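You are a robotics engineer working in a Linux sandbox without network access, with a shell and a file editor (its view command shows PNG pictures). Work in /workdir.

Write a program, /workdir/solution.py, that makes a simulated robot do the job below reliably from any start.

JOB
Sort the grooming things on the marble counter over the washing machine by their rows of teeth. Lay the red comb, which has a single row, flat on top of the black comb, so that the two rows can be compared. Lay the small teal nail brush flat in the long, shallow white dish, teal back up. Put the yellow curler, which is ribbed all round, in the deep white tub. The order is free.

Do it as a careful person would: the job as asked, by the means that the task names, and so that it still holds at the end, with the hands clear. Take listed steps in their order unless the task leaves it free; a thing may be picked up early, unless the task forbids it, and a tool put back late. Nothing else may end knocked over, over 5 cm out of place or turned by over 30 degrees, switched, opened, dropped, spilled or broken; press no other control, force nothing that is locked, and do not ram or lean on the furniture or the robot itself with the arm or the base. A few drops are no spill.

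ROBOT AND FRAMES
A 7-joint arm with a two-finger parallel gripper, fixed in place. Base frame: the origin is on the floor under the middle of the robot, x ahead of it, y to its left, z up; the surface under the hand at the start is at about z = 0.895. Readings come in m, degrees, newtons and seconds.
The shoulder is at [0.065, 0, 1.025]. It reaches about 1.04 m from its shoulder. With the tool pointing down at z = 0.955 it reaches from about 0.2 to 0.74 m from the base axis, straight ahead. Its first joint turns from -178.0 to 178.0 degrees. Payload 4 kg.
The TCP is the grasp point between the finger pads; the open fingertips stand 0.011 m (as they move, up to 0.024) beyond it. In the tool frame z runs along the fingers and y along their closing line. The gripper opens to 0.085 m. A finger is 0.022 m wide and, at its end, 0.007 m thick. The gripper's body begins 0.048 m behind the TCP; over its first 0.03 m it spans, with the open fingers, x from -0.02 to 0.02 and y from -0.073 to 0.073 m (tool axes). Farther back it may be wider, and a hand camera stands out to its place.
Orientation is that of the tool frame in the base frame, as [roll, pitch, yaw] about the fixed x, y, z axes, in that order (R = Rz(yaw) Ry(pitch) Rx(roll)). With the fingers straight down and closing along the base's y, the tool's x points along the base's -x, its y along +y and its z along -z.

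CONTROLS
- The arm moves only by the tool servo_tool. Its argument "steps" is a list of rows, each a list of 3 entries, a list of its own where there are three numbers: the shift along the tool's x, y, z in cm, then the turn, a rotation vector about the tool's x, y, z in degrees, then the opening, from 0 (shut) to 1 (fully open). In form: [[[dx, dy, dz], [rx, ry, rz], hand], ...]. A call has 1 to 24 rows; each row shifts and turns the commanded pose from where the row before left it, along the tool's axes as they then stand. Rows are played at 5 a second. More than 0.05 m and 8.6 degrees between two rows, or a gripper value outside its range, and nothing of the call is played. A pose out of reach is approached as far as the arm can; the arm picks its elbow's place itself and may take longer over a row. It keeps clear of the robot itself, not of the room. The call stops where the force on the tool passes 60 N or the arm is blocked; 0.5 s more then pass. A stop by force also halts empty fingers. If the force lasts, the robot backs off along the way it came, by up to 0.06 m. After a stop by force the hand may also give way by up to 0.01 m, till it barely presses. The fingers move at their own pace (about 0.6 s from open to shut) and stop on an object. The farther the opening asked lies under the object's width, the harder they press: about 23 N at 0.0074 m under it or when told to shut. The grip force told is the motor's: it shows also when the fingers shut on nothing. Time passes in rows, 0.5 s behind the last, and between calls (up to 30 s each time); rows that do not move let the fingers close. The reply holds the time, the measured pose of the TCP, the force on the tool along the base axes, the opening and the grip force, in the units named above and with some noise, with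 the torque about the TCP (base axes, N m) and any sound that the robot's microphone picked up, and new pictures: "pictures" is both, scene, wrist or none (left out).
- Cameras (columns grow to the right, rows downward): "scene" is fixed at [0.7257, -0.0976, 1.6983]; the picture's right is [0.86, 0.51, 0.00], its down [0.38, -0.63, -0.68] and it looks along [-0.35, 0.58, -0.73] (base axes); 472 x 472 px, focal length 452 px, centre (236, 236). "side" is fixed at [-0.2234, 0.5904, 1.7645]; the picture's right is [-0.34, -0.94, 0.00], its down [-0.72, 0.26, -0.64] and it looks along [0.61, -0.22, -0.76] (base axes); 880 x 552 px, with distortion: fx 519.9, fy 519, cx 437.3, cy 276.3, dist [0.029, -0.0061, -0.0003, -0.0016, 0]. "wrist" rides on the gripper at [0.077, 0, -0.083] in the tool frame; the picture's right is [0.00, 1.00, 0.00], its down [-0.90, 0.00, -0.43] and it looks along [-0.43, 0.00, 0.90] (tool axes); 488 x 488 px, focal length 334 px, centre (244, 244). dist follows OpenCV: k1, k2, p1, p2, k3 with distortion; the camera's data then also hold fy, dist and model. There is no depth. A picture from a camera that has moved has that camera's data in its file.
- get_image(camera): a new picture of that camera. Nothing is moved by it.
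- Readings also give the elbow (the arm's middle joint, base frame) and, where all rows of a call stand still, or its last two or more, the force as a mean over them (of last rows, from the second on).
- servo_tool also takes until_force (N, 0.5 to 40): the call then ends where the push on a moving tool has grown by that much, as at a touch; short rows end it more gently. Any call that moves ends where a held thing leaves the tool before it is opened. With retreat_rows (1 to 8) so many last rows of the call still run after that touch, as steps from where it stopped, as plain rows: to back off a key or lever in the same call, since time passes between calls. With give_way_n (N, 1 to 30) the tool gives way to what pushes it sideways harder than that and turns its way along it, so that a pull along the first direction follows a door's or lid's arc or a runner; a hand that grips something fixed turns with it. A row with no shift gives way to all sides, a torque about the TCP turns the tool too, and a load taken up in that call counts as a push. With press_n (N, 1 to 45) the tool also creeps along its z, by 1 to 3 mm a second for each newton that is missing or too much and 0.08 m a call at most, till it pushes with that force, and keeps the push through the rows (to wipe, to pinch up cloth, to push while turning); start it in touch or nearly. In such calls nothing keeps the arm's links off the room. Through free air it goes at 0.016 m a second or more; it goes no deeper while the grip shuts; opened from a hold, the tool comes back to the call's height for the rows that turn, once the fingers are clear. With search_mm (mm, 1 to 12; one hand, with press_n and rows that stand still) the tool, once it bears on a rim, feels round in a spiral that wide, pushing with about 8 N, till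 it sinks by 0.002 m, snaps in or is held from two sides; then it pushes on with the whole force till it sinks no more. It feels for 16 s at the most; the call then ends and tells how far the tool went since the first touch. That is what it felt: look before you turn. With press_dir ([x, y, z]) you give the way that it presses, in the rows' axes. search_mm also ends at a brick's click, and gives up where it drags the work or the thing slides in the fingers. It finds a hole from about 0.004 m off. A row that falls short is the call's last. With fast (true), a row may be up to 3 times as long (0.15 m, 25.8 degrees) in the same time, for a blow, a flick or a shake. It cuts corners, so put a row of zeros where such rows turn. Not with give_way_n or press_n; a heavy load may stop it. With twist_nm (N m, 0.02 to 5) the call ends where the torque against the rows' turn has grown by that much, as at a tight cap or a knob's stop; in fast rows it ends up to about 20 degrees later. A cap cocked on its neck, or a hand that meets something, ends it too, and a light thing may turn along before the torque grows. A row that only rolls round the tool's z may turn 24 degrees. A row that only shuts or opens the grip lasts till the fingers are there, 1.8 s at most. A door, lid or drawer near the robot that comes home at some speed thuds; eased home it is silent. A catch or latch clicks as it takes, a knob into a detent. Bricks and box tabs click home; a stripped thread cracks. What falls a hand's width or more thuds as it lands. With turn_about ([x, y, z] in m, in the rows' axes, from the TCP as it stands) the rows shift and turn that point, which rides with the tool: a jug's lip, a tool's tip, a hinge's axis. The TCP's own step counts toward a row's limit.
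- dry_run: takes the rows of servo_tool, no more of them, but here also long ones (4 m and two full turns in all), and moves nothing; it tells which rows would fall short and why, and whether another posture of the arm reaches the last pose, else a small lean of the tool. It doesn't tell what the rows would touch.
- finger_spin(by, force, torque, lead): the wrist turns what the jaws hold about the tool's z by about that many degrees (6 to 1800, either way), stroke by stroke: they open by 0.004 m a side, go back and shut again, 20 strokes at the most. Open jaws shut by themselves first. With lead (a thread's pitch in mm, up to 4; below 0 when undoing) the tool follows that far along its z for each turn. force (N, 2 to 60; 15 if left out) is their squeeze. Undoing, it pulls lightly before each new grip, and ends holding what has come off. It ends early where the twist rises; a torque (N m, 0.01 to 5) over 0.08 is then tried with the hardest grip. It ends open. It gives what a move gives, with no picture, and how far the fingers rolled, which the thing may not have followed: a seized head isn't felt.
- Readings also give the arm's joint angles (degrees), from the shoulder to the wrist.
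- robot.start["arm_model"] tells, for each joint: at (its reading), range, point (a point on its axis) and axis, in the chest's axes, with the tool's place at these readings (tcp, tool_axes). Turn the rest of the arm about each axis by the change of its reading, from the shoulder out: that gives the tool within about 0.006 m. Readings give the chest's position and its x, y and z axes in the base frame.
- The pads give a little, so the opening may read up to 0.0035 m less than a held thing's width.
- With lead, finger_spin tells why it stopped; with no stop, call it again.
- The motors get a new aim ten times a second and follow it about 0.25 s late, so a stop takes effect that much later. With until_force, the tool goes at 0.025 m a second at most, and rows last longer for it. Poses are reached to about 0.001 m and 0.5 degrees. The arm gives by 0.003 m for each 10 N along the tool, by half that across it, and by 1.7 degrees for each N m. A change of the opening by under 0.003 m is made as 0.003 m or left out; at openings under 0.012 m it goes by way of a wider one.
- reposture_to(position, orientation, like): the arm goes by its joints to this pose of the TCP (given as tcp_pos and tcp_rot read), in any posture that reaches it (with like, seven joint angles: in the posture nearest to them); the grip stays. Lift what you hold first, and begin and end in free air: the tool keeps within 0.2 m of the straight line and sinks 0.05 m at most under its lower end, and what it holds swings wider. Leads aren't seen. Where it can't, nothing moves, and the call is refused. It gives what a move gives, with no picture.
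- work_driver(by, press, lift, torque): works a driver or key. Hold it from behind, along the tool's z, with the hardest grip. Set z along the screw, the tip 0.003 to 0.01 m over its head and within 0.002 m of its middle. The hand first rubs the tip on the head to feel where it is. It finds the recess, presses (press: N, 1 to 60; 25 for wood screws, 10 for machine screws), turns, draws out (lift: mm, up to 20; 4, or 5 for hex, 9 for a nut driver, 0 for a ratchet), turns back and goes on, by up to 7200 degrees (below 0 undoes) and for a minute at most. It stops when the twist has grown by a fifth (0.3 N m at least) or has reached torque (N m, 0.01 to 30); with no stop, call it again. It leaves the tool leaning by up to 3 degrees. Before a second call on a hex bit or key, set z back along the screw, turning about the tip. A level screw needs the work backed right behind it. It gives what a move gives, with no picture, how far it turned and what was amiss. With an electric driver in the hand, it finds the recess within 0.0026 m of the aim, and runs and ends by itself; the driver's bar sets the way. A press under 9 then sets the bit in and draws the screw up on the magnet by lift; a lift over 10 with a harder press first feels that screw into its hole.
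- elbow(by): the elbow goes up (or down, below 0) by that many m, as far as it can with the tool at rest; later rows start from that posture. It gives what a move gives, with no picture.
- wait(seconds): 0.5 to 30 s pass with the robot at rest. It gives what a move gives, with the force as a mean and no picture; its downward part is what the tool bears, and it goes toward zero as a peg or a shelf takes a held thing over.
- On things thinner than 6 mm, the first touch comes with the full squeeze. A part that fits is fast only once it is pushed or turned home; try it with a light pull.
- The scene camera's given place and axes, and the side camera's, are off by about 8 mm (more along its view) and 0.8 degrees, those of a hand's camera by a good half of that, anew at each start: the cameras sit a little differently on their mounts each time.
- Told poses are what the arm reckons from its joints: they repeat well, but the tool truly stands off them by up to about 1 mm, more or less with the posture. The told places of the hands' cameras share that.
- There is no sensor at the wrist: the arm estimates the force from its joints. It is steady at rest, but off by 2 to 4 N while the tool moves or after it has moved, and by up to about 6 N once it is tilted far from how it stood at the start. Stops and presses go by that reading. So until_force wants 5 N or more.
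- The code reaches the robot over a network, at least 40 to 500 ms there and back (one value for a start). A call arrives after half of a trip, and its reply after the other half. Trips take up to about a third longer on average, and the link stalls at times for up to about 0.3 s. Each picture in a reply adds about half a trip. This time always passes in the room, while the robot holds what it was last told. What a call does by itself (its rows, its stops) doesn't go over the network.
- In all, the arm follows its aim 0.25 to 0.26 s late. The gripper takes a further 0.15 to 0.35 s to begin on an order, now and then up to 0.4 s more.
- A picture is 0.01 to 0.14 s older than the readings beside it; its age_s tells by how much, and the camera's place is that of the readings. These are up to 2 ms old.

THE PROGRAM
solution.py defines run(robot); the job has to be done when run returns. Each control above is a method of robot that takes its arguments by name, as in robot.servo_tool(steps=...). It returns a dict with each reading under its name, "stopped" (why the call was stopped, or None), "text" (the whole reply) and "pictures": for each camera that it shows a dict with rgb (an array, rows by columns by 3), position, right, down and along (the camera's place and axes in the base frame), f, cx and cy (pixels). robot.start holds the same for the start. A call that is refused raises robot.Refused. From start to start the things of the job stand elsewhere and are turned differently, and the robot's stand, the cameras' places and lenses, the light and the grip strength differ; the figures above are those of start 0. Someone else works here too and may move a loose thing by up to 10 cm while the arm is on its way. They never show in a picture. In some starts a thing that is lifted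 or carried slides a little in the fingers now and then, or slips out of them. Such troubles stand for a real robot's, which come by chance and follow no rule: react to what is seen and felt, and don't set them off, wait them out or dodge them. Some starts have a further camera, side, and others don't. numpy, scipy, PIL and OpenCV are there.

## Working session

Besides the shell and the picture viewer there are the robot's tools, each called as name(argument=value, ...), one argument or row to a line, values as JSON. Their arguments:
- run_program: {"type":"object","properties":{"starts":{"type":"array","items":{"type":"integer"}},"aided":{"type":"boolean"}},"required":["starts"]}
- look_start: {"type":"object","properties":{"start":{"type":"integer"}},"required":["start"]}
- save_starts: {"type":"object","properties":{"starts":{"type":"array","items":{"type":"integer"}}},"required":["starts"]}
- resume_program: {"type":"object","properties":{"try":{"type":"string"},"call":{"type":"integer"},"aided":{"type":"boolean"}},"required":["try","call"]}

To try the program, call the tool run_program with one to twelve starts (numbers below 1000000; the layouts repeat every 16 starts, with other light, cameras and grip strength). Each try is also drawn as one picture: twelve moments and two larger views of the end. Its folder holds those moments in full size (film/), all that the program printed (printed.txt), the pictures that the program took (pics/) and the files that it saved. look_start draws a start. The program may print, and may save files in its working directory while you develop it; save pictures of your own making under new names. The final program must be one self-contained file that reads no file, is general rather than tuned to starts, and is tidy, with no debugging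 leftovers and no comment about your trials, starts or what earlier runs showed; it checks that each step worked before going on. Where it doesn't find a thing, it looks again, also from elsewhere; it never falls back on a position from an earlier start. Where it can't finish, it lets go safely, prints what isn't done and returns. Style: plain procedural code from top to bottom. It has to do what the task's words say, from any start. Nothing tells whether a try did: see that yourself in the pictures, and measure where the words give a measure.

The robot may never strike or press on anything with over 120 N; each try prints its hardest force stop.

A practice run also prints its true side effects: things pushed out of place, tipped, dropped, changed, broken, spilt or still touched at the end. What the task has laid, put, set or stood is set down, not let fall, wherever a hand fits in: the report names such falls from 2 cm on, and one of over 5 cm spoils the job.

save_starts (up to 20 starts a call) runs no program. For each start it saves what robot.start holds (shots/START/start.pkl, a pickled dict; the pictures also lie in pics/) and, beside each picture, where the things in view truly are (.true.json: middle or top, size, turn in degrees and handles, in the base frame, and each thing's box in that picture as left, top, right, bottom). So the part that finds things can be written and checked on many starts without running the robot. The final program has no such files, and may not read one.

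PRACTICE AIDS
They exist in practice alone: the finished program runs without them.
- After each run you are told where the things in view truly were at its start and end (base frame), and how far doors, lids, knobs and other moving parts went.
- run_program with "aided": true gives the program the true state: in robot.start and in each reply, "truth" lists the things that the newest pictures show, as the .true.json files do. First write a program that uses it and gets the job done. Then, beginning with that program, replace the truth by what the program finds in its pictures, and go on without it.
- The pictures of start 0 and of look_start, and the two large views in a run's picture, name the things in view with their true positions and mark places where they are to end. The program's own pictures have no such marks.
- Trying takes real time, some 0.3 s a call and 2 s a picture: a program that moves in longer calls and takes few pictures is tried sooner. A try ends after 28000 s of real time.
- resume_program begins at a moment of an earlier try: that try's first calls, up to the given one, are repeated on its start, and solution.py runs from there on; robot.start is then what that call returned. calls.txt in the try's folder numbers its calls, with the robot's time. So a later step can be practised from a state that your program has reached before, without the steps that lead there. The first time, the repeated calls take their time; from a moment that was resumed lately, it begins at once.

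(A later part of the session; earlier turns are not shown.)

```bash
cd /workdir; sed -n 1,480p dev/prog.py
```

```text
"""Put the yellow curler in the tub, the nail brush in the dish and the red comb on the black one.

Everything is found with the hand camera, whose mount is first calibrated on the marble's pattern.
Lengths are in m, angles in degrees. A hand pose is (TCP, yaw, tilt): the tool's x, on which side
the camera sits, points to the azimuth yaw, and the fingers lean that way by tilt.
"""
import cv2
import numpy as np
from scipy.ndimage import gaussian_filter1d, minimum_filter1d
from scipy.optimize import least_squares, minimize
from scipy.spatial import cKDTree
from scipy.spatial.transform import Rotation

UP = np.array([0.0, 0.0, 1.0])
STILL = ((0.0, 0.0, 0.0), (0.0, 0.0, 0.0))
COUNTER = 0.895
WALL_TOP = COUNTER + 0.4  # nothing at the back of the counter stands taller
FLOOR = 0.004  # thickness of the tub's and the dish's floor
SKIM = 0.0055  # a height at which the fingertips miss a comb on the counter but meet one on top of it
DISH_FLOOR = np.array([0.166, 0.068])
EDGE_DEPTHS = (0.0008, 0.002, 0.004)  # how far to either side of an outline colours are compared
ROUNDS, TRIES = 24, 10

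SHOULDER = np.array([0.06, 0.0, 1.025])
UPPER_ARM, FOREARM, HAND = 0.4208, 0.3143, 0.3096
STRETCH = 0.72  # the farthest that the wrist is meant to go from the shoulder
DOOR_SIDE = -0.06  # the elbow stays to the left of this y, clear of the open door
OPEN = 0.085
# Balls that cover the camera, the gripper and the wrist: x, y, z in the tool frame, and radius.
HAND_BALLS = np.array([[0.085, 0.02, -0.09, 0.03], [0.085, -0.02, -0.09, 0.03], [-0.05, 0.0, -0.1, 0.03],
                       [0.0, 0.045, -0.06, 0.028], [0.0, -0.045, -0.06, 0.028], [0.0, 0.035, 0.0, 0.012],
                       [0.0, -0.035, 0.0, 0.012], [0.0, 0.0, -0.2, 0.055], [0.0, 0.0, -0.31, 0.06]])
# Where the counter is looked over from: azimuth, reach, z, yaw less azimuth, and tilt.
LOOKOUTS = [(45, 0.40, 1.18, 100, 0), (87, 0.48, 1.31, 0, 20), (68, 0.50, 1.33, 0, 22),
            (47, 0.50, 1.33, 0, 30), (27, 0.50, 1.33, 0, 28), (40, 0.44, 1.15, -70, 0)]

# The part of each thing that shows its colour: length, width and corner radius at its top, how far
# its foot is set in, and its bottom and top, measured from the thing's middle.
SHAPES = {
    "tub": ("white", 0.158, 0.123, 0.018, 0.011, -0.039, 0.039),
    "dish": ("white", 0.188, 0.090, 0.016, 0.0, 0.003, 0.006),
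    "purple curler": ("purple", 0.035, 0.035, 0.0175, 0.0, -0.030, 0.030),
    "curler": ("yellow", 0.0366, 0.0366, 0.0183, 0.0, -0.030, 0.030),
    "brush": ("teal", 0.079, 0.0335, 0.012, 0.0, 0.004, 0.015),
    "red comb": ("red", 0.169, 0.0295, 0.002, 0.0, -0.001, 0.001),
    "black comb": ("black", 0.169, 0.029, 0.002, 0.0, -0.001, 0.001),
}
# The ways in which a thing can rest: its roll about its x and the height of its middle.
STANCES = {
    "red comb": [(0, 0.002)],
    "black comb": [(0, 0.002)],
    "brush": [(0, 0.016), (78, 0.016), (-78, 0.016), (180, 0.016)],
    "curler": [(0, 0.030), (90, 0.018)],
    "purple curler": [(0, 0.034)],
    "dish": [(0, 0.006)],
    "tub": [(0, 0.039)],
}


class Setback(Exception):
    """A step didn't work out, so the counter has to be looked over again."""


# ---------------------------------------------------------------- geometry

def wrap(angle):
    return (angle + 180.0) % 360.0 - 180.0


def heading(yaw):
    return np.array([np.cos(np.radians(yaw)), np.sin(np.radians(yaw)), 0.0])


def turned(yaw, pitch=0.0, roll=0.0):
    return Rotation.from_euler("ZYX", [yaw, pitch, roll], degrees=True).as_matrix()


def tool_axes(yaw, tilt):
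    return turned(yaw, -tilt, 180.0)


def azimuth(point):
    return np.degrees(np.arctan2(point[1] - SHOULDER[1], point[0] - SHOULDER[0]))


def reach(point):
    return np.hypot(*(point - SHOULDER)[:2])


def polar(angle, radius, z):
    return np.append((SHOULDER + radius * heading(angle))[:2], z)


def fingertip(gap):
    """How far the fingertips stand beyond the TCP; they swing out on their links as they shut."""
    return np.sqrt(0.0575 ** 2 - (gap / 2 - 0.0057) ** 2) - 0.033


def corners(name):
    """Points whose convex hull is the coloured part of a thing, in the thing's own frame."""
    _, length, width, radius, inset, bottom, top = SHAPES[name]
    angles = np.radians(np.arange(7.5, 360, 15))
    ring = np.column_stack([np.cos(angles), np.sin(angles)])
    centres = np.sign(ring) * [length / 2 - radius, width / 2 - radius]
    return np.vstack([np.insert(centres + r * ring, 2, z, axis=1)
                      for r, z in ((radius, top), (radius - inset, bottom))])


def patch(xs, ys, z=0.0):
    """A level grid of points."""
    return np.stack(np.broadcast_arrays(xs[None, :], ys[:, None], z), axis=-1)


def placed(thing, points):
    """Points of a thing's own frame in the base frame."""
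    return points @ turned(thing["yaw"], 0.0, thing["roll"]).T + thing["at"]


def relative(thing, points):
    """Points of the base frame along and across a thing, from its middle."""
    return (points - thing["at"]) @ turned(thing["yaw"])


def reversed_pose(thing):
    """The same pose, told from the thing's other end."""
    roll = -thing["roll"] if 0 < abs(thing["roll"]) < 90 else thing["roll"]
    return dict(thing, yaw=thing["yaw"] + 180, roll=roll)


# ---------------------------------------------------------------- pictures

def ramp(value, low, high):
    return np.clip((value - low) / (high - low), 0.0, 1.0).astype(np.float32)


def colour_maps(rgb):
    """How much each pixel looks like each material, with the marble as the colour reference."""
    image = cv2.GaussianBlur(rgb.astype(np.float32) / 255, (0, 0), 0.7)
    hue, saturation, value = cv2.split(cv2.cvtColor(image, cv2.COLOR_RGB2HSV))
    hue = (hue + 60) % 360 - 60
    chroma = saturation * value
    stone = (hue > 10) & (hue < 42) & (saturation > 0.3) & (value > 0.25)
    if stone.sum() < 2000:
        stone_hue, stone_value = 25.0, 0.6
    else:
        stone_hue, stone_value = np.median(hue[stone]), np.median(value[stone])
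    around = cv2.resize(cv2.medianBlur(rgb[::8, ::8].max(axis=2), 21), rgb.shape[1::-1]) / 255
    light = value / np.maximum(around, 0.6 * stone_value)
    coloured = ramp(chroma, 0.03, 0.08)
    red = ramp(hue / stone_hue, 0.55, 0.3) * ramp(saturation, 0.15, 0.35) * ramp(hue, -35, -20)
    yellow = ramp(saturation * hue / 60, 0.34, 0.46) * ramp(hue - stone_hue, 3, 11)
    maps = {
        "red": red * coloured,
        "yellow": yellow * ramp(hue, 80, 70) * coloured,
        "teal": ramp(abs(hue - 176), 32, 20) * ramp(saturation, 0.1, 0.22) * ramp(chroma, 0.01, 0.04),
        "purple": ramp(abs(hue - 268), 32, 22) * ramp(saturation, 0.25, 0.45),
        "white": ramp(saturation, 0.33, 0.15) * ramp(light, 0.3, 0.5),
    }
    grey = ramp(chroma / stone_value, 0.25, 0.1) * ramp(light, 0.95, 0.7)
    maps["black"] = np.maximum(ramp(light, 0.55, 0.3), 0.8 * grey)
    stone = ramp(abs(hue - stone_hue), 22, 14) * ramp(saturation, 0.15, 0.3) * ramp(light, 0.25, 0.45)
    maps["marble"] = stone * (1 - maps["red"]) * (1 - maps["yellow"])
    return maps


def project(view, points):
    local = (points - view["origin"]) @ view["axes"]
    return local[..., :2] / np.maximum(local[..., 2:], 0.005) * view["f"] + view["centre"]


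def unproject(view, pixels, z):
    rays = np.insert((pixels - view["centre"]) / view["f"], 2, 1.0, axis=1) @ view["axes"].T
    return view["origin"] + rays * ((z - view["origin"][2]) / rays[:, 2:])


def sample(image, pixels):
    pixels = np.atleast_3d(pixels.T).T.astype(np.float32)
    return cv2.remap(image, pixels[..., 0], pixels[..., 1], cv2.INTER_LINEAR)


def mounted(view, mount):
    """The view from the camera's true place: the told one, shifted and turned by mount."""
    origin, axes = view["told"]
    return dict(view, origin=origin + axes @ mount[:3],
                axes=axes @ Rotation.from_rotvec(mount[3:]).as_matrix())


def tool_pose(reply):
    axes = Rotation.from_euler("xyz", reply["tcp_rot"], degrees=True).as_matrix()
    return np.array(reply["tcp_pos"], dtype=float), axes


def make_view(reply, mount):
    """A hand camera picture with its colour maps and a map of where the fingers leave it clear."""
    picture = reply["pictures"]["wrist"]
    axes = np.column_stack([picture["right"], picture["down"], picture["along"]])
    view = colour_maps(picture["rgb"])
    view.update(told=(np.array(picture["position"]), axes), f=picture["f"],
                centre=np.array([picture["cx"], picture["cy"]]) - 0.5,
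                grey=cv2.cvtColor(picture["rgb"], cv2.COLOR_RGB2GRAY).astype(np.float32))
    view = mounted(view, mount)
    tcp, tool = tool_pose(reply)
    half, tip = reply["finger_gap"] / 2, fingertip(reply["finger_gap"])
    pad = [(0.012, half - 0.001, tip + 0.002), (0.012, half + 0.009, tip + 0.002),
           (0.012, half - 0.001, tip - 0.04), (0.015, half + 0.03, tip - 0.047)]
    links = [(0.021, half, tip - 0.037), (0.021, half + 0.03, tip - 0.046),
             (0.021, 0.004, -0.075), (0.021, 0.075, -0.07)]
    view["clear"] = np.ones_like(view["grey"])
    for part in (pad, links):
        for side in (-1, 1):
            points = np.array([(x * k, y * side, z) for x, y, z in part for k in (-1, 1)])
            hull = cv2.convexHull(project(view, points @ tool.T + tcp).astype(np.int32))
            cv2.fillConvexPoly(view["clear"], hull, 0.0)
    return view


def without(view, colour):
    """The view with whatever has that colour counted as hiding what lies under it."""
    cover = (view[colour] > 0.5).astype(np.uint8)
    cover = cv2.morphologyEx(cover, cv2.MORPH_OPEN, np.ones((2, 2), np.uint8))
    cover = cv2.morphologyEx(cover, cv2.MORPH_CLOSE, np.ones((13, 13), np.uint8))
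    return dict(view, clear=view["clear"] * (1 - cv2.dilate(cover, np.ones((5, 5), np.uint8))))


def seen(views, key, points):
    """One map of each view at a grid of points, and how clearly each view shows them."""
    pixels = [project(view, points) for view in views]
    return (np.array([sample(view[key], p) for view, p in zip(views, pixels)]),
            np.array([sample(view["clear"], p) for view, p in zip(views, pixels)]))


def share(views, key, points, unseen=0.0):
    """The mean of one map at a grid of points, or unseen where no view shows them."""
    values, clear = seen(views, key, points)
    return ((values * clear).sum() + unseen) / (clear.sum() + 1)


# ---------------------------------------------------------------- calibration

def marble_features(view):
    """Keypoints of the picture as laid flat on the counter: places, pixels and descriptors."""
    cell = 0.0013
    steps = np.arange(-0.15, 0.95, cell)
    pixels = project(view, patch(steps, steps, COUNTER))
    usable = sample(cv2.blur(view["marble"], (9, 9)) * view["clear"], pixels) > 0.6
    sift = cv2.SIFT_create(2500, contrastThreshold=0.02, enable_precise_upscale=True)
    keys, descriptors = sift.detectAndCompute(sample(view["grey"], pixels).astype(np.uint8),
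                                              usable.astype(np.uint8))
    places = steps[0] + cell * np.array([key.pt for key in keys]).reshape(-1, 2)
    return places, project(view, np.insert(places, 2, COUNTER, axis=1)), descriptors


def calibrate(views):
    """The camera's mounting error that makes the views of the marble agree, and the spots at which
    they do agree, which are bare counter."""
    features = [marble_features(view) for view in views]
    pairs = []
    for i, (places_i, pixels_i, descriptors_i) in enumerate(features):
        for j, (places_j, pixels_j, descriptors_j) in enumerate(features[:i]):
            if min(len(places_i), len(places_j)) < 20:
                continue
            near = np.linalg.norm(places_i[:, None] - places_j[None], axis=2) < 0.04
            found = cv2.BFMatcher().knnMatch(descriptors_i, descriptors_j, 2, near.astype(np.uint8))
            found = [m[0] for m in found if len(m) == 2 and m[0].distance < 0.65 * m[1].distance]
            if len(found) > 15:
                pairs.append((i, pixels_i[[m.queryIdx for m in found]],
                              j, pixels_j[[m.trainIdx for m in found]]))
    if len(pairs) < 3:
        return None

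    def spots(x, most):
        moved = [mounted(view, x) for view in views]
        return [np.vstack([unproject(moved[pair[k]], pair[k + 1][::1 + len(pair[1]) // most],
                                     COUNTER)[:, :2] for pair in pairs]) for k in (0, 2)]

    def misfit(x):
        first, second = spots(x, 100)
        return np.append((first - second).ravel() / 0.0007, x / ([0.005] * 3 + [0.008] * 3))

    x = np.zeros(6)
    for loss in ("soft_l1", "cauchy"):
        x = least_squares(misfit, x, loss=loss, x_scale=0.003).x
    first, second = spots(x, 10000)
    return x, first[np.linalg.norm(first - second, axis=1) < 0.002]


def free_reach(bare):
    """For each whole degree of azimuth, how far out the counter is free of anything tall."""
    offsets = bare - SHOULDER[:2]
    offsets = offsets[cKDTree(bare).query(bare, k=4)[0][:, -1] < 0.02]
    angles, radii = np.degrees(np.arctan2(offsets[:, 1], offsets[:, 0])), np.hypot(*offsets.T)
    return np.array([radii[abs(wrap(angles - a)) < 1.5].max(initial=0.55) for a in range(360)])


# ---------------------------------------------------------------- finding things

def outline_match(views, name, middle, axes, depths=EDGE_DEPTHS):
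    """The colour contrast (0 to 1) along the outline that the thing would have in this pose,
    and the part of that outline that is in sight."""
    colour = SHAPES[name][0]
    points = corners(name) @ axes.T + middle
    total = weight = 0.0
    for view in views:
        if abs(project(view, middle) - view["centre"]).max() > 1.3 * view["centre"][0]:
            continue
        hull = cv2.convexHull(project(view, points).astype(np.float32))[:, 0]
        hull = np.vstack([hull, hull[:1]])
        run = np.append(0.0, np.cumsum(np.linalg.norm(np.diff(hull, axis=0), axis=1)))
        stations = np.linspace(0, run[-1], 160, endpoint=False)
        rim = np.column_stack([np.interp(stations, run, hull[:, k]) for k in (0, 1)])
        along = np.roll(rim, -1, axis=0) - np.roll(rim, 1, axis=0)
        outward = along[:, ::-1] * [1, -1] / (np.linalg.norm(along, axis=1, keepdims=True) + 1e-6)
        scale = view["f"] / max((middle - view["origin"]) @ view["axes"][:, 2], 0.05)
        offsets = np.maximum(np.array(depths) * scale, 0.8)[:, None, None] * outward
        clear = sample(view["clear"], rim - offsets) * sample(view["clear"], rim + offsets)
        contrast = sample(view[colour], rim - offsets) - sample(view[colour], rim + offsets)
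        total += (contrast * clear).mean()
        weight += clear.mean()
    return total / (weight + 0.05), weight


def fit_outline(views, name, pose_of, steps, stiffness):
    """The parameters, in units of steps, at which pose_of gives the outline that matches best."""
    def cost(x, depths):
        return np.dot(stiffness, x ** 2) - outline_match(views, name, *pose_of(x * steps), depths)[0]

    x = np.zeros(len(steps))
    for size, depths in ((1.2, (0.002, 0.005, 0.009)), (0.4, EDGE_DEPTHS)):
        simplex = x + size * np.vstack([np.zeros(len(x)), np.eye(len(x))])
        x = minimize(cost, x, (depths,), method="Nelder-Mead",
                     options={"initial_simplex": simplex, "xatol": size / 15, "fatol": 0.003}).x
    return x * steps


def search(views, name, roll, height, middle, span):
    """The likeliest poses near middle: the thing's footprint has its colour there, and marble lies
    around it."""
    colour = SHAPES[name][0]
    points = corners(name) @ turned(0.0, 0.0, roll).T
    low, high = points.min(axis=0), points.max(axis=0)
    size = (high - low)[:2]
    cell = 0.0025
    steps = np.arange(-span, span, cell)
    grid = patch(middle[0] + steps, middle[1] + steps,
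                 COUNTER + height + high[2] * (0.5 if roll else 0.9))
    values, clear = seen(views, colour, grid)
    if colour == "white":
        mean = np.where(clear > 0.5, values, 1.0).min(axis=0)  # glare moves from view to view
    else:
        mean = (values * clear).sum(axis=0) / (clear.sum(axis=0) + 1e-6)
    known = (clear.max(axis=0) > 0.5).astype(np.float32)
    marble = (seen(views, "marble", grid)[0] * clear).max(axis=0)
    half = int((np.hypot(*size) / 2 + 0.015) / cell)
    kernel = patch(*[np.arange(-half, half + 1) * cell] * 2)
    yaws = range(0, 180, 5 if size.max() > 0.1 else 10) if np.ptp(size) > 0.01 else [0]
    scores = []
    for yaw in yaws:
        beyond = (abs(kernel @ turned(yaw))[..., :2] - size / 2).max(axis=-1)
        inside, band = [(m / m.sum()).astype(np.float32)
                        for m in (beyond < 0, (beyond > 0.003) & (beyond < 0.014))]
        cover, colour_in, band_cover, colour_out, marble_out = [
            cv2.filter2D(image * known, -1, weights, borderType=cv2.BORDER_CONSTANT)
            for image, weights in ((1, inside), (mean, inside), (1, band), (mean, band), (marble, band))]
        band_cover = np.maximum(band_cover, 0.4)
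        contrast = colour_in / np.maximum(cover, 0.6) - colour_out / band_cover
        scores.append(contrast * (0.4 + 0.6 * marble_out / band_cover))
    best, turn = np.max(scores, axis=0), np.argmax(scores, axis=0)
    least = max(0.05, 0.6 * best.max())
    poses = []
    while len(poses) < 3 and best.max() > least:
        index = np.unravel_index(best.argmax(), best.shape)
        yaw = yaws[turn[index]]
        spot = grid[index] - heading(yaw + 90) * (low[1] + high[1]) / 2
        poses.append({"at": np.append(spot[:2], COUNTER + height), "yaw": yaw, "roll": roll})
        best[np.linalg.norm(grid - grid[index], axis=-1) < size.max() / 2] = 0.0
    return poses


def likeness(views, name, thing):
    """How far the thing's inner details and surroundings fit its pose, from 0 to 1."""
    if name == "black comb":
        length = np.linspace(-0.08, 0.08, 30)
        sides = [placed(thing, patch(length, side * np.linspace(0.02, 0.035, 4))) for side in (1, -1)]
        return ramp(min(share(views, "marble", side, unseen=1.0) for side in sides), -0.2, 0.4)
    if name == "brush":
        line = patch(np.linspace(-0.022, 0.022, 12), np.linspace(-0.004, 0.004, 3))
        if thing["roll"] == 0:
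            return share(views, "teal", placed(thing, line + 0.016 * UP))
        bristles = placed(thing, line + [0, 0.012 * np.sin(np.radians(thing["roll"])), -0.012])
        return (1 - share(views, "teal", bristles)) * (0.6 + 0.4 * share(views, "white", bristles))
    return 1.0


def refine(views, name, guess):
    """The pose near a guess that fits the views, with how well it fits."""
    roll = guess["roll"]
    start = np.append(guess["at"][:2], COUNTER + dict(STANCES[name])[roll])
    yaw, yaw_step = (0.0, 0.0) if "curler" in name and roll == 0 else (guess["yaw"], 5.0)
    x = fit_outline(views, name, lambda x: (start + [x[0], x[1], 0.0], turned(yaw + x[2], 0.0, roll)),
                    np.array([0.004, 0.004, yaw_step]), np.zeros(3))
    thing = {"at": start + [x[0], x[1], 0.0], "yaw": yaw + x[2], "roll": roll, "views": views}
    match, sight = outline_match(views, name, thing["at"], turned(thing["yaw"], 0.0, roll))
    return dict(thing, match=match * likeness(views, name, thing), sight=sight)


def teeth_side(comb):
    """Over 0 where the comb's teeth lie on its +y side, from the ripple along either side."""
    ripple = []
    for side in (1, -1):
        strip = patch(np.arange(-0.075, 0.075, 0.0004), side * np.linspace(0.007, 0.012, 8), 0.002)
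        grey, clear = seen(comb["views"], "grey", placed(comb, strip))
        profiles = np.log(grey.mean(axis=1) + 10)
        fine = gaussian_filter1d(profiles, 1) - gaussian_filter1d(profiles, 4)
        whole = minimum_filter1d(clear.min(axis=1), 21)
        ripple.append((abs(fine) * whole).sum() / (whole.sum() + 50) + 1e-4)
    return np.log(ripple[0] / ripple[1])


def lies_in(s, thing, holder):
    """Whether a thing's middle is within the outline of the tub or the dish."""
    return holder in s["things"] and bool(
        (abs(relative(s["things"][holder], thing["at"]))[:2] < np.array(SHAPES[holder][1:3]) / 2).all())


def plausible(s, name, fit):
    """Whether a fit is good enough. It must be better far from the thing's last place, and
    look-alikes on the basket or the rack don't count."""
    far = np.linalg.norm(fit["at"] - s["things"].get(name, fit)["at"]) > 0.13
    if fit["match"] < (0.5 if far else 0.28) or fit["sight"] < 0.24 * np.sqrt(len(fit["views"])):
        return False
    if name in ("tub", "dish") or lies_in(s, fit, "tub") or lies_in(s, fit, "dish"):
        return True
    return reach(fit["at"]) < min(0.77, s["free"][round(azimuth(fit["at"]))] + 0.05)


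def locate(s, views, name, middle, span):
    """The pose of a thing within span of middle, or None where the views don't show it.
    A comb's yaw is the one that has its teeth on its -y side."""
    last = s["things"].get(name)
    if name == "black comb":
        views = [without(view, "red") for view in views]
    guesses = [pose for stance in STANCES[name] for pose in search(views, name, *stance, middle, span)]
    fits = [refine(views, name, guess) for guess in guesses + ([last] if last else [])]
    fits = [fit for fit in fits if plausible(s, name, fit)]
    if not fits:
        return None
    thing = max(fits, key=lambda fit: fit["match"] * np.sqrt(min(fit["sight"], 3))
                * (1.15 if last and last["views"] and fit["roll"] == last["roll"] else 1.0))
    if last and abs(wrap(thing["yaw"] - last["yaw"])) > 90:
        thing = reversed_pose(thing)
    if "comb" in name and teeth_side(thing) > (0.7 if last else 0.0):
        thing = reversed_pose(thing)
    return thing


# ---------------------------------------------------------------- the arm's limits and the room

def stretch(tcp, yaw, tilt):
    """How far the wrist is from the shoulder."""
    return np.linalg.norm(tcp - HAND * tool_axes(yaw, tilt)[:, 2] - SHOULDER)


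def posture(tcp, yaw, tilt):
    """The joint angles for a hand pose, with the elbow straight up."""
    axes = tool_axes(yaw, tilt)
    wrist = tcp - HAND * axes[:, 2]
    cosine = (stretch(tcp, yaw, tilt) ** 2 - UPPER_ARM ** 2 - FOREARM ** 2) / (2 * UPPER_ARM * FOREARM)
    bend = np.arccos(np.clip(cosine, -1.0, 1.0))
    lift = np.arctan2(reach(wrist), wrist[2] - SHOULDER[2]) - np.arctan2(
        FOREARM * np.sin(bend), UPPER_ARM + FOREARM * np.cos(bend))
    forearm = turned(azimuth(wrist), np.degrees(lift + bend))
    a, b, c = Rotation.from_matrix(forearm.T @ axes).as_euler("ZYZ", degrees=True)
    return np.array([azimuth(wrist), np.degrees(lift), 0.0, np.degrees(bend), -a, b, wrap(180 - c)])


def strain(tcp, yaw, tilt):
    """How awkward a hand pose is for the arm; about 1 where it nears a limit, a straight wrist or
    the door."""
    swing, lift, _, bend, _, wrist, roll = posture(tcp, yaw, tilt)
    excess = [(stretch(tcp, yaw, tilt) - STRETCH) / 0.004, (28 - swing) / 15, (8 - lift) / 20,
```

```bash
cd /workdir; sed -n 481,1000p dev/prog.py
```

```text
              (bend - 130) / 4, (wrist - 105) / 4, (35 - wrist) / 15, (abs(roll) - 150) / 15,
              (abs(roll) - 168) / 4]
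    return np.maximum(excess, 0.0).sum() + 0.4 * (roll / 180) ** 2


def clearance(s, tcp, yaw, tilt):
    """The gap between the hand and the tall things at the back of the counter."""
    centres = HAND_BALLS[:, :3] @ tool_axes(yaw, tilt).T + tcp
    gaps = s["walls"].query(centres[:, :2])[0] - HAND_BALLS[:, 3]
    return gaps[centres[:, 2] < WALL_TOP].min(initial=1.0)


def effort(s, tcp, yaw, tilt):
    """The cost of a hand pose, by which the program chooses between ways to do a step."""
    return strain(tcp, yaw, tilt) + (max(0.0, 0.04 - clearance(s, tcp, yaw, tilt)) / 0.023) ** 2


def map_walls(s, free):
    s["free"] = free
    s["walls"] = cKDTree([polar(angle, free[angle] + more, 0.0)[:2]
                          for angle in range(360) for more in np.arange(0.0, 0.4, 0.02)])


def within_reach(tcp, yaw, tilt):
    """The spot drawn in toward the robot as far as the arm's length asks."""
    while stretch(tcp, yaw, tilt) > STRETCH + 0.005 and reach(tcp) > 0.3:
        tcp = tcp - 0.003 * heading(azimuth(tcp))
    return tcp


# ---------------------------------------------------------------- moving

def hand_pose(s):
    tcp, axes = tool_pose(s["reply"])
    return (tcp, np.degrees(np.arctan2(axes[0, 1], -axes[1, 1])),
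            np.degrees(np.arctan2(axes[2, 0], -axes[2, 2])))


def holds(s):
    """Whether the thing that was gripped is still between the fingers."""
    return bool(s["held"]) and abs(s["reply"]["finger_gap"] - s["held"]["grip"]["width"]) < 0.006


def rows_for_elbow(s, rows):
    """How many of the rows can be run before the elbow might swing out to the door. An elbow that
    has drifted that way is first put upright."""
    swing = np.cumsum([np.linalg.norm(shift) / 200 + np.linalg.norm(turn) / 300 for shift, turn in rows])
    tcp, axes = tool_pose(s["reply"])
    drift = (s["reply"]["elbow"] - SHOULDER) @ heading(azimuth(tcp - HAND * axes[:, 2]) - 90)
    if drift > 0.05 and s["reply"]["elbow"][1] - min(swing[-1], 0.15) < DOOR_SIDE:
        s["reply"] = s["robot"].elbow(by=0.15)
    return max(2, np.searchsorted(swing, s["reply"]["elbow"][1] - DOOR_SIDE, side="right"))


def play(s, rows, picture=False, **guard):
    """Run servo rows with the present opening. Tells whether a guard ended them at a touch."""
    while rows:
        count = 24 if guard else rows_for_elbow(s, rows[:24])
        steps = [[list(shift), list(turn), s["gap"] / OPEN] for shift, turn in rows[:count]]
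        rows = rows[count:]
        s["reply"] = s["robot"].servo_tool(steps=steps, pictures="wrist" if picture and not rows else "none",
                                           **guard)
        stopped = s["reply"]["stopped"]
        if s["held"] and not holds(s):
            raise Setback(f"the {s['held']['name']} slipped out of the fingers")
        if stopped and guard and "as much as was asked" in stopped:
            return True
        if stopped:
            raise Setback(stopped)
    return False


def move(s, way, step, picture=False, **guard):
    """Go through hand poses on straight lines, by step a row. Tells whether it ended at a touch."""
    tcp, axes = tool_pose(s["reply"])
    rows = []
    for goal, yaw, tilt in way:
        turn = Rotation.from_matrix(axes.T @ tool_axes(yaw, tilt)).as_rotvec(degrees=True)
        count = int(np.ceil(max(np.linalg.norm(goal - tcp) / step, np.linalg.norm(turn) / 7.5, 0.1)))
        for _ in range(count):
            rows.append((axes.T @ (goal - tcp) / count * 100, turn / count))
            axes = axes @ Rotation.from_rotvec(turn / count, degrees=True).as_matrix()
        tcp = goal
    touched = play(s, rows + [STILL], picture, **guard)
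    if not touched and np.linalg.norm(hand_pose(s)[0] - tcp) > 0.008:
        raise Setback("the arm fell short of its aim")
    return touched


def set_gap(s, gap, picture=False):
    s["gap"] = gap
    play(s, [STILL] * 3, picture)


def rise(s, by):
    tcp, yaw, tilt = hand_pose(s)
    way = [tcp + min(by, 0.025) * UP] + [within_reach(tcp + by * UP, yaw, tilt)] * (by > 0.025)
    move(s, [(spot, yaw, tilt) for spot in way], 0.015)


def route(s, goal, yaw, tilt, height):
    """Hand poses to goal round the robot, no lower than height. The wrist unwinds on the way, and
    the hand is drawn in from the tall things while it swings."""
    tcp, yaw_now, tilt_now = hand_pose(s)
    wrist = s["reply"]["joint angles"][6]
    twist_now = wrist + wrap(yaw_now - azimuth(tcp) - wrist)
    twist = wrap(yaw - azimuth(goal))
    if abs(twist) > 170 and twist * twist_now < 0:
        twist -= 360 * np.sign(twist)
    start = np.array([azimuth(tcp), reach(tcp), max(tcp[2], height), twist_now, tilt_now])
    end = np.array([azimuth(goal), reach(goal), max(goal[2], height), twist, tilt])
    count = int(max(abs(end[0] - start[0]) / 6, abs(end[3] - start[3]) / 22))
    stations = [start] + list(np.linspace(start, end, count + 2 if count else 0)) + [end]
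    way = []
    for k, (angle, radius, z, twist, lean) in enumerate(stations):
        while (0 < k < len(stations) - 1 and radius > 0.36
               and clearance(s, polar(angle, radius, z), angle + twist, lean) < 0.025):
            radius -= 0.01
        way.append((within_reach(polar(angle, radius, z), angle + twist, lean), angle + twist, lean))
    return way + [(goal, yaw, tilt)]


def travel(s, goal, yaw, tilt, picture=False):
    """Take the empty hand to a pose, passing over everything that stands on the counter.
    Close to the tall things it feels its way for the last stretch."""
    way = route(s, within_reach(goal, yaw, tilt), yaw, tilt, COUNTER + 0.125)
    if clearance(s, *way[-1]) > 0.0:
        move(s, way, 0.035, picture)
        return
    move(s, way[:-2], 0.035)
    if move(s, way[-2:], 0.01, picture, until_force=12):
        raise Setback("something is in the hand's way")


def lower(s, goal, yaw, tilt, step=0.005, picture=False):
    """Go down gently. A touch far above the goal is tried once more, as the force reading wanders."""
    for _ in range(2):
        touched = move(s, [(goal, yaw, tilt)], step, picture, until_force=6)
        if not touched or hand_pose(s)[0][2] - goal[2] < 0.015:
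            return touched
        rise(s, 0.004)
    raise Setback("something is in the way under the hand")


# ---------------------------------------------------------------- looking

def look(s):
    """The hand camera's view from where the hand stands."""
    if "wrist" not in (s["reply"].get("pictures") or {}):
        play(s, [STILL], picture=True)
    return make_view(s["reply"], s["mount"])


def known(s, name):
    if name not in s["things"]:
        raise Setback(f"the {name} isn't in sight")
    return s["things"][name]


def track(s, name):
    """Find a thing anew near its last place. Tells whether it was seen."""
    thing = locate(s, [look(s)], name, known(s, name)["at"], 0.18)
    if thing:
        s["things"][name] = thing
    return thing is not None


def shift_between(name, old, new):
    """How far the farthest-moved point of a thing is from where it was."""
    return np.linalg.norm(placed(old, corners(name)) - placed(new, corners(name)), axis=1).max()


def survey(s, turn):
    """Look the counter over and find everything. Each turn looks from somewhere else."""
    home, yaw = polar(45, 0.40, 1.18), 145.0
    if turn:
        travel(s, home, yaw, 0.0)
    s["reply"] = s["robot"].reposture_to(position=home.tolist(), orientation=[180.0, 0.0, yaw],
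                                         like=posture(home, yaw, 0.0).tolist())
    s["gap"] = OPEN
    pictures = []
    for angle, radius, z, twist, tilt in LOOKOUTS:
        angle += (0, -7, 4)[turn % 3]
        travel(s, polar(angle, radius, z), angle + twist + (0, 15, -15)[turn % 3], tilt, picture=True)
        pictures.append(s["reply"])
    if not s["mount"].any():
        calibration = calibrate([make_view(reply, s["mount"]) for reply in pictures])
        if calibration is None:
            raise Setback("the marble's pattern isn't clear enough to calibrate the camera")
        s["mount"] = calibration[0]
        map_walls(s, free_reach(calibration[1]))
    s["views"] = [make_view(reply, s["mount"]) for reply in pictures]
    for name in SHAPES:
        if name == "black comb" and red_hides_black(s):
            continue
        thing = locate(s, s["views"], name, polar(50, 0.55, 0.0), 0.48)
        if thing:
            s["things"][name] = thing
        elif name in ("curler", "brush", "red comb"):
            s["things"].pop(name, None)


def inspect(s, name):
    """Look at a thing from close above it."""
    middle = known(s, name)["at"]
    twist = wrap(hand_pose(s)[1] - azimuth(hand_pose(s)[0]))
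    over = np.append(middle[:2], 2 * middle[2] - COUNTER + 0.11)
    poses = [(over - back * heading(azimuth(over)), azimuth(over) + turn, tilt)
             for back in (0.0, 0.04) for turn in range(-150, 151, 30) for tilt in (0, 10, 20)]
    s["gap"] = OPEN
    travel(s, *min(poses, key=lambda pose: effort(s, *pose) + np.linalg.norm(pose[0] - over) * 3
                   + abs(wrap(pose[1] - azimuth(over)) - twist) / 500 + pose[2] / 50), picture=True)
    return track(s, name)


# ---------------------------------------------------------------- taking and setting down

def grip_pose(thing, grip):
    """The hand pose for a grip, which tells: the hand's turn against the thing, its tilt, where the
    fingertips go (ahead of the thing's middle, and over the counter), and the thing's width."""
    yaw = thing["yaw"] + grip["turn"]
    tips = np.append(thing["at"][:2], COUNTER + grip["height"]) + grip["ahead"] * heading(yaw)
    return tips - fingertip(grip["width"]) * tool_axes(yaw, grip["tilt"])[:, 2], yaw, grip["tilt"]


def close_in(s, name, choose_grip):
    """Bring the open fingers round a thing in stages. It is looked at in each, and followed if it
    has moved."""
    grip, stage = choose_grip(s), 0
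    for _ in range(16):
        before = s["things"][name]
        tcp, yaw, tilt = grip_pose(before, grip)
        if stage == 0:
            s["gap"] = OPEN
            travel(s, tcp + 0.1 * UP, yaw, max(tilt, 0.0), picture=True)
            s["gap"] = grip["gap"]
        elif stage == 1:
            lower(s, within_reach(tcp + 0.05 * UP, yaw, tilt), yaw, max(tilt, 0.0), picture=True)
        else:
            move(s, [(within_reach(tcp + 0.05 * UP, yaw, tilt), yaw, tilt)], 0.01)
            lower(s, tcp + grip.get("feel", 0.0) * UP, yaw, tilt, picture=tilt >= 0)
            if tilt < 0:
                return grip
        in_sight = track(s, name)
        if stage == 0 and not in_sight or s["things"][name]["roll"] != before["roll"]:
            raise Setback(f"the {name} no longer lies as it did")
        if not in_sight or shift_between(name, before, s["things"][name]) > (0.015, 0.006, 0.01)[stage]:
            if stage == 2:
                rise(s, 0.05)
            grip, stage = choose_grip(s), 0
        elif stage < 2:
            stage += 1
        else:
            s["things"][name] = before
            return grip
    raise Setback(f"the {name} doesn't stay in place")


def fit_in_hand(s, start):
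    """How the held thing looks, against start: shifted along the pads (x, z), pivoted between them
    and set off to one side."""
    held = s["held"]
    tcp, tool = tool_pose(s["reply"])

    def pose_of(change):
        along, down, pivot, aside = start + change
        return tcp + tool @ (held["offset"] + [along, aside, down]), tool @ turned(0.0, pivot) @ held["axes"]

    return fit_outline([look(s)], held["name"], pose_of, np.array([0.006, 0.003, 5.0, 0.001]),
                       np.array([0.004, 0.008, 0.008, 0.01]))


def take(s, name, choose_grip):
    """Grip a thing and note how it sits in the hand."""
    grip = close_in(s, name, choose_grip)
    thing = s["things"][name]
    tcp, yaw, tilt = grip_pose(thing, grip)
    if grip.get("feel"):
        if lower(s, tcp - 0.009 * UP, yaw, tilt, step=0.001):
            tcp[2] = hand_pose(s)[0][2] + 0.002
        move(s, [(tcp, yaw, tilt)], 0.005)
    elif hand_pose(s)[0][2] > tcp[2] + 0.002:
        rise(s, 0.002)
    set_gap(s, 0.0, picture=True)
    tcp, tool = tool_pose(s["reply"])
    s["held"] = {"name": name, "grip": grip, "from": hand_pose(s), "pivot": 0.0,
                 "offset": (thing["at"] - tcp) @ tool * [1, 0, 1],
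                 "axes": tool.T @ turned(thing["yaw"], 0.0, thing["roll"])}
    if not holds(s):
        raise Setback(f"the fingers didn't get hold of the {name}")
    s["held"]["first fit"] = fit_in_hand(s, np.zeros(4))
    return grip


def mind_slide(s):
    """Allow for how the held thing has slid and pivoted since it was gripped."""
    held = s["held"]
    along, down, pivot, _ = fit_in_hand(s, held["first fit"])
    if np.hypot(along, down) > 0.005 or abs(pivot) > 7:  # less is the fit's own scatter
        held["offset"] = held["offset"] + [along, 0.0, down]
        held["axes"] = turned(0.0, pivot) @ held["axes"]
        held["pivot"] += pivot


def pose_holding(s, middle, yaw, tilt):
    """The hand pose that has the held thing's middle at that spot."""
    return middle - tool_axes(yaw, tilt) @ s["held"]["offset"], yaw, tilt


def carry(s, middle, yaw, tilt, picture=False):
    """Take the held thing's middle to a spot, just high enough to pass over what is on the way."""
    held = s["held"]
    goal = pose_holding(s, middle, yaw, tilt)
    stops = [hand_pose(s)[0]] + [pose[0] for pose in route(s, *goal, held["from"][0][2])]
    path = cKDTree(np.linspace(stops[:-1], stops[1:], 8).reshape(-1, 3)[:, :2])
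    headroom = 0.024
    for name, thing in s["things"].items():
        outline = placed(thing, corners(name))
        if (name != held["name"] and not lies_in(s, thing, "tub")
                and path.query(outline[:, :2])[0].min() < SHAPES[held["name"]][1] / 2 + 0.035):
            headroom = max(headroom, outline[:, 2].max() - COUNTER + 0.012)
    move(s, route(s, *goal, held["from"][0][2] + headroom), 0.02, picture)


def release(s):
    """Open the fingers just clear of the thing and lift them off it."""
    gap = min(s["reply"]["finger_gap"] + 0.008, OPEN)
    s["held"] = None
    set_gap(s, gap)
    rise(s, 0.08)


def set_down(s, middle, yaw, tilt):
    """Lower the held thing till it rests with its middle at that spot, and let go."""
    held = s["held"]
    tcp, yaw, tilt = pose_holding(s, middle, yaw, tilt - np.clip(held["pivot"], -12, 12))
    if not lower(s, tcp + 0.006 * UP, yaw, tilt):
        lower(s, tcp - 0.007 * UP, yaw, tilt, step=0.001)
    release(s)
    s["things"][held["name"]].update(at=middle, yaw=yaw - held["grip"]["turn"], views=[])


def let_go(s):
    """After a setback: put whatever is still held back where it was taken, and lift the hand."""
    try:
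        if holds(s):
            tcp, yaw, tilt = s["held"]["from"]
            headroom = 0.095 if lies_in(s, {"at": hand_pose(s)[0]}, "tub") else 0.045
            move(s, route(s, tcp + 0.015 * UP, yaw, tilt, tcp[2] + headroom), 0.02)
            lower(s, tcp - 0.003 * UP, yaw, tilt, step=0.002)
    except (Setback, s["robot"].Refused) as trouble:
        print("Setback:", trouble)
    try:
        release(s)
    except (Setback, s["robot"].Refused) as trouble:
        print("Setback:", trouble)


# ---------------------------------------------------------------- righting a toppled thing

def bare_share(views, points):
    """The part of these points at which some view shows marble."""
    marble, clear = seen(views, "marble", points)
    return (marble * clear).max(axis=0).mean()


def clear_spot(s, name):
    """A bare part of the counter with room for the hand to swing over it."""
    def cost(spot):
        around = spot + patch(*[np.linspace(-0.05, 0.05, 15)] * 2)
        tall = [np.linalg.norm(thing["at"] - spot) for other, thing in s["things"].items()
                if other != name and thing["at"][2] > COUNTER + 0.01]
        swings = [effort(s, spot + 0.04 * UP, azimuth(spot) + side, tilt)
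                  for side in (90, -90) for tilt in (-35, 55)]
        crowding = 60 * (1 - bare_share(s["views"], around)) + 3 * ramp(np.array(tall), 0.2, 0.14).sum()
        return crowding + max(swings)

    return min((polar(angle, radius, COUNTER) for angle in range(25, 81, 4)
                for radius in np.arange(0.36, 0.55, 0.03)), key=cost)


def toppled_grip(s, name):
    """A grip from straight above across a lying curler or a brush that isn't on its bristles."""
    turn, width = (90, 0.036) if name == "curler" else (0, 0.034)
    grips = [{"turn": turn + flip, "tilt": 0.0, "ahead": 0.0, "height": 0.007, "width": width,
              "gap": 0.055} for flip in (0, 180)]
    return min(grips, key=lambda grip: effort(s, *grip_pose(s["things"][name], grip)))


def turning_grip(s, name):
    """A grip from which raising the hand's tilt rolls the thing toward upright."""
    thing = s["things"][name]
    if name == "curler":
        grip = {"ahead": 0.0105, "height": 0.0115, "width": 0.036, "gap": 0.06}
    elif thing["roll"] == 180:
        grip = {"ahead": -0.002, "height": 0.0095, "width": 0.080, "gap": OPEN}
    else:
        grip = {"ahead": 0.0035, "height": 0.013, "width": 0.080, "gap": OPEN}
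    turns = (90, -90) if thing["roll"] in (90, 180) else (-90 * np.sign(thing["roll"]),)
    return min((dict(grip, turn=turn, tilt=-35.0) for turn in turns),
               key=lambda grip: effort(s, *grip_pose(thing, grip)))


def set_upright(s, name):
    """Move a toppled thing to a clear spot and roll it upright there by quarter turns."""
    spot = clear_spot(s, name)
    middle = spot + (s["things"][name]["at"][2] - COUNTER) * UP
    take(s, name, lambda s: toppled_grip(s, name))
    yaws = (90, -90) if name == "curler" else (0,)
    yaw = min((azimuth(spot) + turn for turn in yaws), key=lambda yaw: effort(s, middle, yaw, 0.0))
    carry(s, middle + 0.02 * UP, yaw, 0.0)
    set_down(s, middle, yaw, 0.0)
    for _ in range(3):
        if not inspect(s, name):
            break
        thing = s["things"][name]
        if thing["roll"] == 0:
            return
        take(s, name, lambda s: turning_grip(s, name))
        _, yaw, tilt = hand_pose(s)
        tilt += min(90, abs(thing["roll"]) + 2)
        middle = np.append(s["things"][name]["at"][:2], COUNTER + STANCES[name][0][1] + 0.001)
        rise(s, 0.03)
        move(s, [pose_holding(s, middle + 0.02 * UP, yaw, tilt)], 0.01)
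        set_down(s, middle, yaw, tilt)
    raise Setback(f"the {name} didn't come upright")


# ---------------------------------------------------------------- the curler

def tub_plan(s):
    """Where the curler's middle goes, in the half of the tub that the purple one leaves free, and
    the yaw and tilt with which the hand gets over the rim."""
    tub = known(s, "tub")
    yaw = tub["yaw"] + 180 * (abs(wrap(tub["yaw"] - azimuth(tub["at"]))) > 90)
    taken = s["things"].get("purple curler", tub)["at"] - tub["at"]
    middle = tub["at"] + (0.016 if taken @ heading(yaw) < -0.01 else -0.016) * heading(yaw)
    middle[2] = COUNTER + FLOOR + 0.03
    over = middle + 0.125 * UP
    tilt = next((tilt for tilt in range(14, 44) if stretch(over, yaw, tilt) < STRETCH + 0.004), 44)
    return middle, yaw, tilt


def inspect_tub(s):
    middle, yaw, tilt = tub_plan(s)
    s["gap"] = 0.06
    travel(s, middle + 0.145 * UP, yaw, tilt + 3, picture=True)
    if not track(s, "tub"):
        raise Setback("the tub isn't where it was")
    for name in ("purple curler", "curler"):
        thing = locate(s, [look(s)], name, middle, 0.09)
        if thing:
            s["things"][name] = thing
        elif name in s["things"] and lies_in(s, s["things"][name], "tub"):
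            del s["things"][name]


def curler_grip(s):
    """A grip with at least the tilt that the tub asks for, and so shallow that the finger links stay
    over the tub's rim."""
    least = tub_plan(s)[2]
    grips = []
    for tilt in range(least, 45, 6):
        free_length = 0.040 * np.cos(np.radians(tilt)) - 0.0135 * np.sin(np.radians(tilt))
        height = 2 * STANCES["tub"][0][1] - FLOOR - free_length
        grips += [{"turn": turn, "tilt": tilt, "ahead": 0.005, "height": height, "width": 0.037, "gap": 0.06}
                  for turn in range(0, 360, 10)]
    return min(grips, key=lambda grip: effort(s, *grip_pose(s["things"]["curler"], grip)) + grip["tilt"] / 15)


def curler_done(s):
    return "curler" in s["things"] and lies_in(s, s["things"]["curler"], "tub")


def curler_job(s):
    inspect_tub(s)
    if curler_done(s):
        return False
    if known(s, "curler")["roll"]:
        set_upright(s, "curler")
    tilt = take(s, "curler", curler_grip)["tilt"]
    middle, yaw, _ = tub_plan(s)
    porch = middle - 0.13 * heading(azimuth(middle))
    carry(s, porch + 0.02 * UP, yaw, tilt, picture=True)
    mind_slide(s)
    move(s, [pose_holding(s, spot + 0.088 * UP, yaw, tilt) for spot in (porch, middle)], 0.02, picture=True)
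    if not track(s, "tub"):
        raise Setback("the tub isn't where it was")
    if "purple curler" in s["things"]:
        track(s, "purple curler")
    mind_slide(s)
    middle, yaw, _ = tub_plan(s)
    move(s, [pose_holding(s, middle + 0.085 * UP, yaw, tilt)], 0.02)
    set_down(s, middle, yaw, tilt)
    inspect_tub(s)
    if not curler_done(s):
        raise Setback("the curler isn't in the tub")
    return True


# ---------------------------------------------------------------- the brush

def dish_plan(s, tilt):
    """The spot for the brush's middle and the hand's yaw there, with their cost."""
    dish = known(s, "dish")
    plans = []
    for along in np.linspace(-0.024, 0.024, 7):
        middle = np.append(placed(dish, np.array([along, 0.0, 0.0]))[:2], COUNTER + FLOOR + 0.016)
        for yaw in (dish["yaw"], dish["yaw"] + 180):
            plans.append((effort(s, middle + 0.04 * UP, yaw, tilt) + 20 * abs(along), middle, yaw))
    return min(plans, key=lambda plan: plan[0])


def brush_grip(s):
    """A grip across the brush's back, tilted only where the arm needs that."""
    brush = s["things"]["brush"]
    grips = [{"turn": turn, "tilt": tilt, "ahead": 0.0, "height": 0.015, "width": 0.034, "gap": 0.055}
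             for turn in (0, 180) for tilt in (0.0, 10.0, 20.0, 30.0)]
    return min(grips, key=lambda grip: effort(s, *grip_pose(brush, grip)) + grip["tilt"] / 10
               + dish_plan(s, grip["tilt"])[0])
```

```bash
cd /workdir; sed -n 1001,1180p dev/prog.py; cat dev/elb.py dev/brief.py
```

```text
def brush_done(s):
    brush, dish = s["things"].get("brush"), s["things"].get("dish")
    if not brush or not dish or brush["roll"]:
        return False
    return bool((abs(relative(dish, placed(brush, corners("brush"))))[:, :2] < DISH_FLOOR / 2).all())


def brush_job(s):
    known(s, "dish")
    if not inspect(s, "brush"):
        raise Setback("the brush isn't where it was")
    if brush_done(s):
        return False
    if s["things"]["brush"]["roll"]:
        set_upright(s, "brush")
    tilt = take(s, "brush", brush_grip)["tilt"]
    for _ in range(3):
        before = s["things"]["dish"]
        _, middle, yaw = dish_plan(s, tilt)
        carry(s, middle + 0.02 * UP, yaw, tilt, picture=True)
        if not track(s, "dish"):
            break
        dish = s["things"]["dish"]
        if shift_between("dish", before, dish) < 0.012:
            mind_slide(s)
            middle = np.append(placed(dish, relative(before, middle))[:2], middle[2])
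            set_down(s, middle, yaw + dish["yaw"] - before["yaw"], tilt)
            if inspect(s, "brush") and brush_done(s):
                return True
            raise Setback("the brush doesn't lie flat in the dish")
    raise Setback("the dish isn't where it was")


# ---------------------------------------------------------------- the combs

def red_hides_black(s):
    red, black = s["things"].get("red comb"), s["things"].get("black comb")
    return bool(red and black) and np.linalg.norm(red["at"] - black["at"]) < 0.04


def covers_black(s, points, margin):
    """Whether any of the points is over the black comb's outline, widened by margin."""
    size = np.array(SHAPES["black comb"][1:3]) / 2 + margin
    return bool((abs(relative(s["things"]["black comb"], points))[..., :2] < size).all(axis=-1).any())


def finger_spots(comb, grip):
    """Where the fingertips come down on either side of a comb."""
    along = grip["ahead"] * np.cos(np.radians(grip["turn"]))
    return placed(comb, patch(along + np.linspace(-0.014, 0.014, 10),
                              np.outer((-1, 1), np.linspace(0.019, 0.032, 5)).ravel()))


def comb_grips(s):
    """The grips on the red comb that leave the black one alone."""
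    red = s["things"]["red comb"]
    grips = [{"turn": turn, "tilt": 0.0, "ahead": ahead, "height": 0.0005, "width": 0.030, "gap": 0.044,
              "feel": 0.005} for turn in (0, 180) for ahead in np.linspace(-0.04, 0.04, 9)]
    if covers_black(s, red["at"], -0.003):
        return [dict(grip, height=SKIM, feel=0.0) for grip in grips if abs(grip["ahead"]) < 0.025]
    return [grip for grip in grips if not covers_black(s, finger_spots(red, grip), 0.0)]


def comb_grip(s):
    """The end that the camera faces and the place along the comb that suit both taking and laying."""
    def cost(grip):
        total = 15 * abs(grip["ahead"])
        for comb in (s["things"]["red comb"], s["things"]["black comb"]):
            bare = bare_share(s["views"] + comb["views"], finger_spots(comb, grip))
            total += effort(s, *grip_pose(comb, grip)) + 8 * (1 - bare)
        return total

    if not comb_grips(s):
        raise Setback("there is no room for the fingers beside the red comb")
    return min(comb_grips(s), key=cost)


def slide_clear(s):
    """Make room between the combs: the shut fingertips skim over the black one and nudge the red one
    off it, then press on the red one and draw it away."""
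    red, black = s["things"]["red comb"], s["things"]["black comb"]
    across = relative(black, red["at"])[1]
    away = heading(black["yaw"] + np.copysign(90, across))
    over = np.append(red["at"][:2], COUNTER + SKIM + fingertip(0.0))
    start, press = over - 0.027 * away, over + max(0.033 - abs(across), 0.0) * away
    yaw = min((red["yaw"], red["yaw"] + 180), key=lambda yaw: effort(s, start, yaw, 0.0))
    s["gap"] = 0.0
    travel(s, start + 0.02 * UP, yaw, 0.0)
    if lower(s, start, yaw, 0.0, step=0.002):
        rise(s, 0.003)
    move(s, [(press, yaw, 0.0)], 0.004)
    lower(s, press - 0.011 * UP, yaw, 0.0, step=0.001)
    move(s, [(hand_pose(s)[0] + 0.025 * away, yaw, 0.0)], 0.003, press_n=7)
    rise(s, 0.03)
    if not inspect(s, "red comb"):
        raise Setback("the red comb isn't where it was")


def comb_done(s):
    """The red comb covers the black one's place, teeth the same way, and no black shows round it."""
    red, black = s["things"].get("red comb"), s["things"].get("black comb")
    if not red or not black or not red["views"]:
        return False
    along, across, _ = abs(relative(black, red["at"]))
    if along > 0.008 or across > 0.004 or abs(wrap(red["yaw"] - black["yaw"])) > 3:
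        return False
    length, width = np.linspace(-0.08, 0.08, 30), np.linspace(-0.01, 0.01, 6)
    margins = [grid for side in (1, -1) for grid in (patch(length, side * np.linspace(0.021, 0.025, 3)),
                                                     patch(side * np.linspace(0.095, 0.1, 3), width))]
    return max(share(red["views"], "black", placed(red, grid)) for grid in margins) < 0.5


def comb_job(s):
    known(s, "red comb")
    if not red_hides_black(s) and not inspect(s, "black comb"):
        raise Setback("the black comb isn't where it was")
    if not inspect(s, "red comb"):
        raise Setback("the red comb isn't where it was")
    if comb_done(s):
        return False
    if not comb_grips(s):
        slide_clear(s)
    grip = take(s, "red comb", comb_grip)
    for _ in range(3):
        before = s["things"]["black comb"]
        yaw = before["yaw"] + grip["turn"]
        beside = min((before["at"] + side * heading(yaw + 90) + 0.028 * UP for side in (0.05, -0.05)),
                     key=lambda spot: effort(s, *pose_holding(s, spot, yaw, 0.0)) + reach(spot))
        carry(s, beside, yaw, 0.0, picture=True)
        if not track(s, "black comb"):
            break
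        if shift_between("black comb", before, s["things"]["black comb"]) < 0.008:
            s["things"]["black comb"] = before  # that look was the clearer one
            mind_slide(s)
            middle = before["at"] + 0.004 * UP
            carry(s, middle + 0.02 * UP, yaw, 0.0)
            set_down(s, middle, yaw, 0.0)
            if inspect(s, "red comb") and comb_done(s):
                return True
            raise Setback("the red comb doesn't lie squarely on the black one")
    raise Setback("the black comb isn't where it was")


# ---------------------------------------------------------------- the whole job

def run(robot):
    jobs = {"the curler in the tub": (curler_job, curler_done),
            "the brush in the dish": (brush_job, brush_done),
            "the red comb on the black one": (comb_job, comb_done)}
    s = {"robot": robot, "reply": robot.start, "gap": OPEN, "held": None, "things": {},
         "mount": np.zeros(6)}
    map_walls(s, np.full(360, 0.55))
    setbacks = dict.fromkeys(jobs, 0)
    for turn in range(ROUNDS):
        aim = None
        try:
            survey(s, turn)
            handled = False
            for aim, (job, done) in jobs.items():
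                if not done(s) and setbacks[aim] < TRIES:
                    handled |= job(s)
            if not handled:
                break
        except (Setback, robot.Refused) as trouble:
            print("Setback:", trouble)
            if aim:
                setbacks[aim] += 1
            let_go(s)
    missing = [aim for aim, (_, done) in jobs.items() if not done(s)]
    print("Not done: " + ", ".join(missing) if missing else "All three things are in their places.")
import sys,glob,re,numpy as np
for d in sys.argv[1:]:
    L=[l for l in open(d+'/trace.txt') if re.search(r'J\[',l)]
    if not L: continue
    J=np.array([np.array(re.search(r'J\[([-\d ]+)\]',l)[1].split(),int) for l in L]); a,b=np.radians(J[:,:2].T)
    e=np.column_stack([.06+.4208*np.sin(b)*np.cos(a),.4208*np.sin(b)*np.sin(a),1.025+.4208*np.cos(b)])
    k=e[:,1].argmin(); m=e[:,0].argmin(); print(d.split('/')[-1],np.round(e[k],2),J[k],L[k].split()[1][-30:],'| minx',np.round(e[m],2),'J3',J[:,2].min(),J[:,2].max())
import sys,re,glob
for d in sys.argv[1:]:
    T=open(d+'/trace.txt').read().split('\n')
    print('==',d[5:],[l for l in T if l.startswith('t')][-1].split()[0])
    hand=[]; low=[]; last=''
    for l in T:
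        if l.startswith('t'): last=l
        if l.startswith('PRINT') and 'All three' not in l: print('  ',last.split()[0],last.split()[1],l[6:])
        if 'in hand' in l: hand.append(last.split()[1][:2]+re.sub(' +',' ',l.split('hand')[1]))
        m=re.search(r'-> (.*?) \[.* m([\d.]+) s([\d.]+)',l)
        if m and float(m[2])<0.45: low.append(f"{last.split()[0]}:{m[1]}:{m[2]}")
    print('   hand',' '.join(hand)); 
    if low: print('   low',' '.join(low))
```

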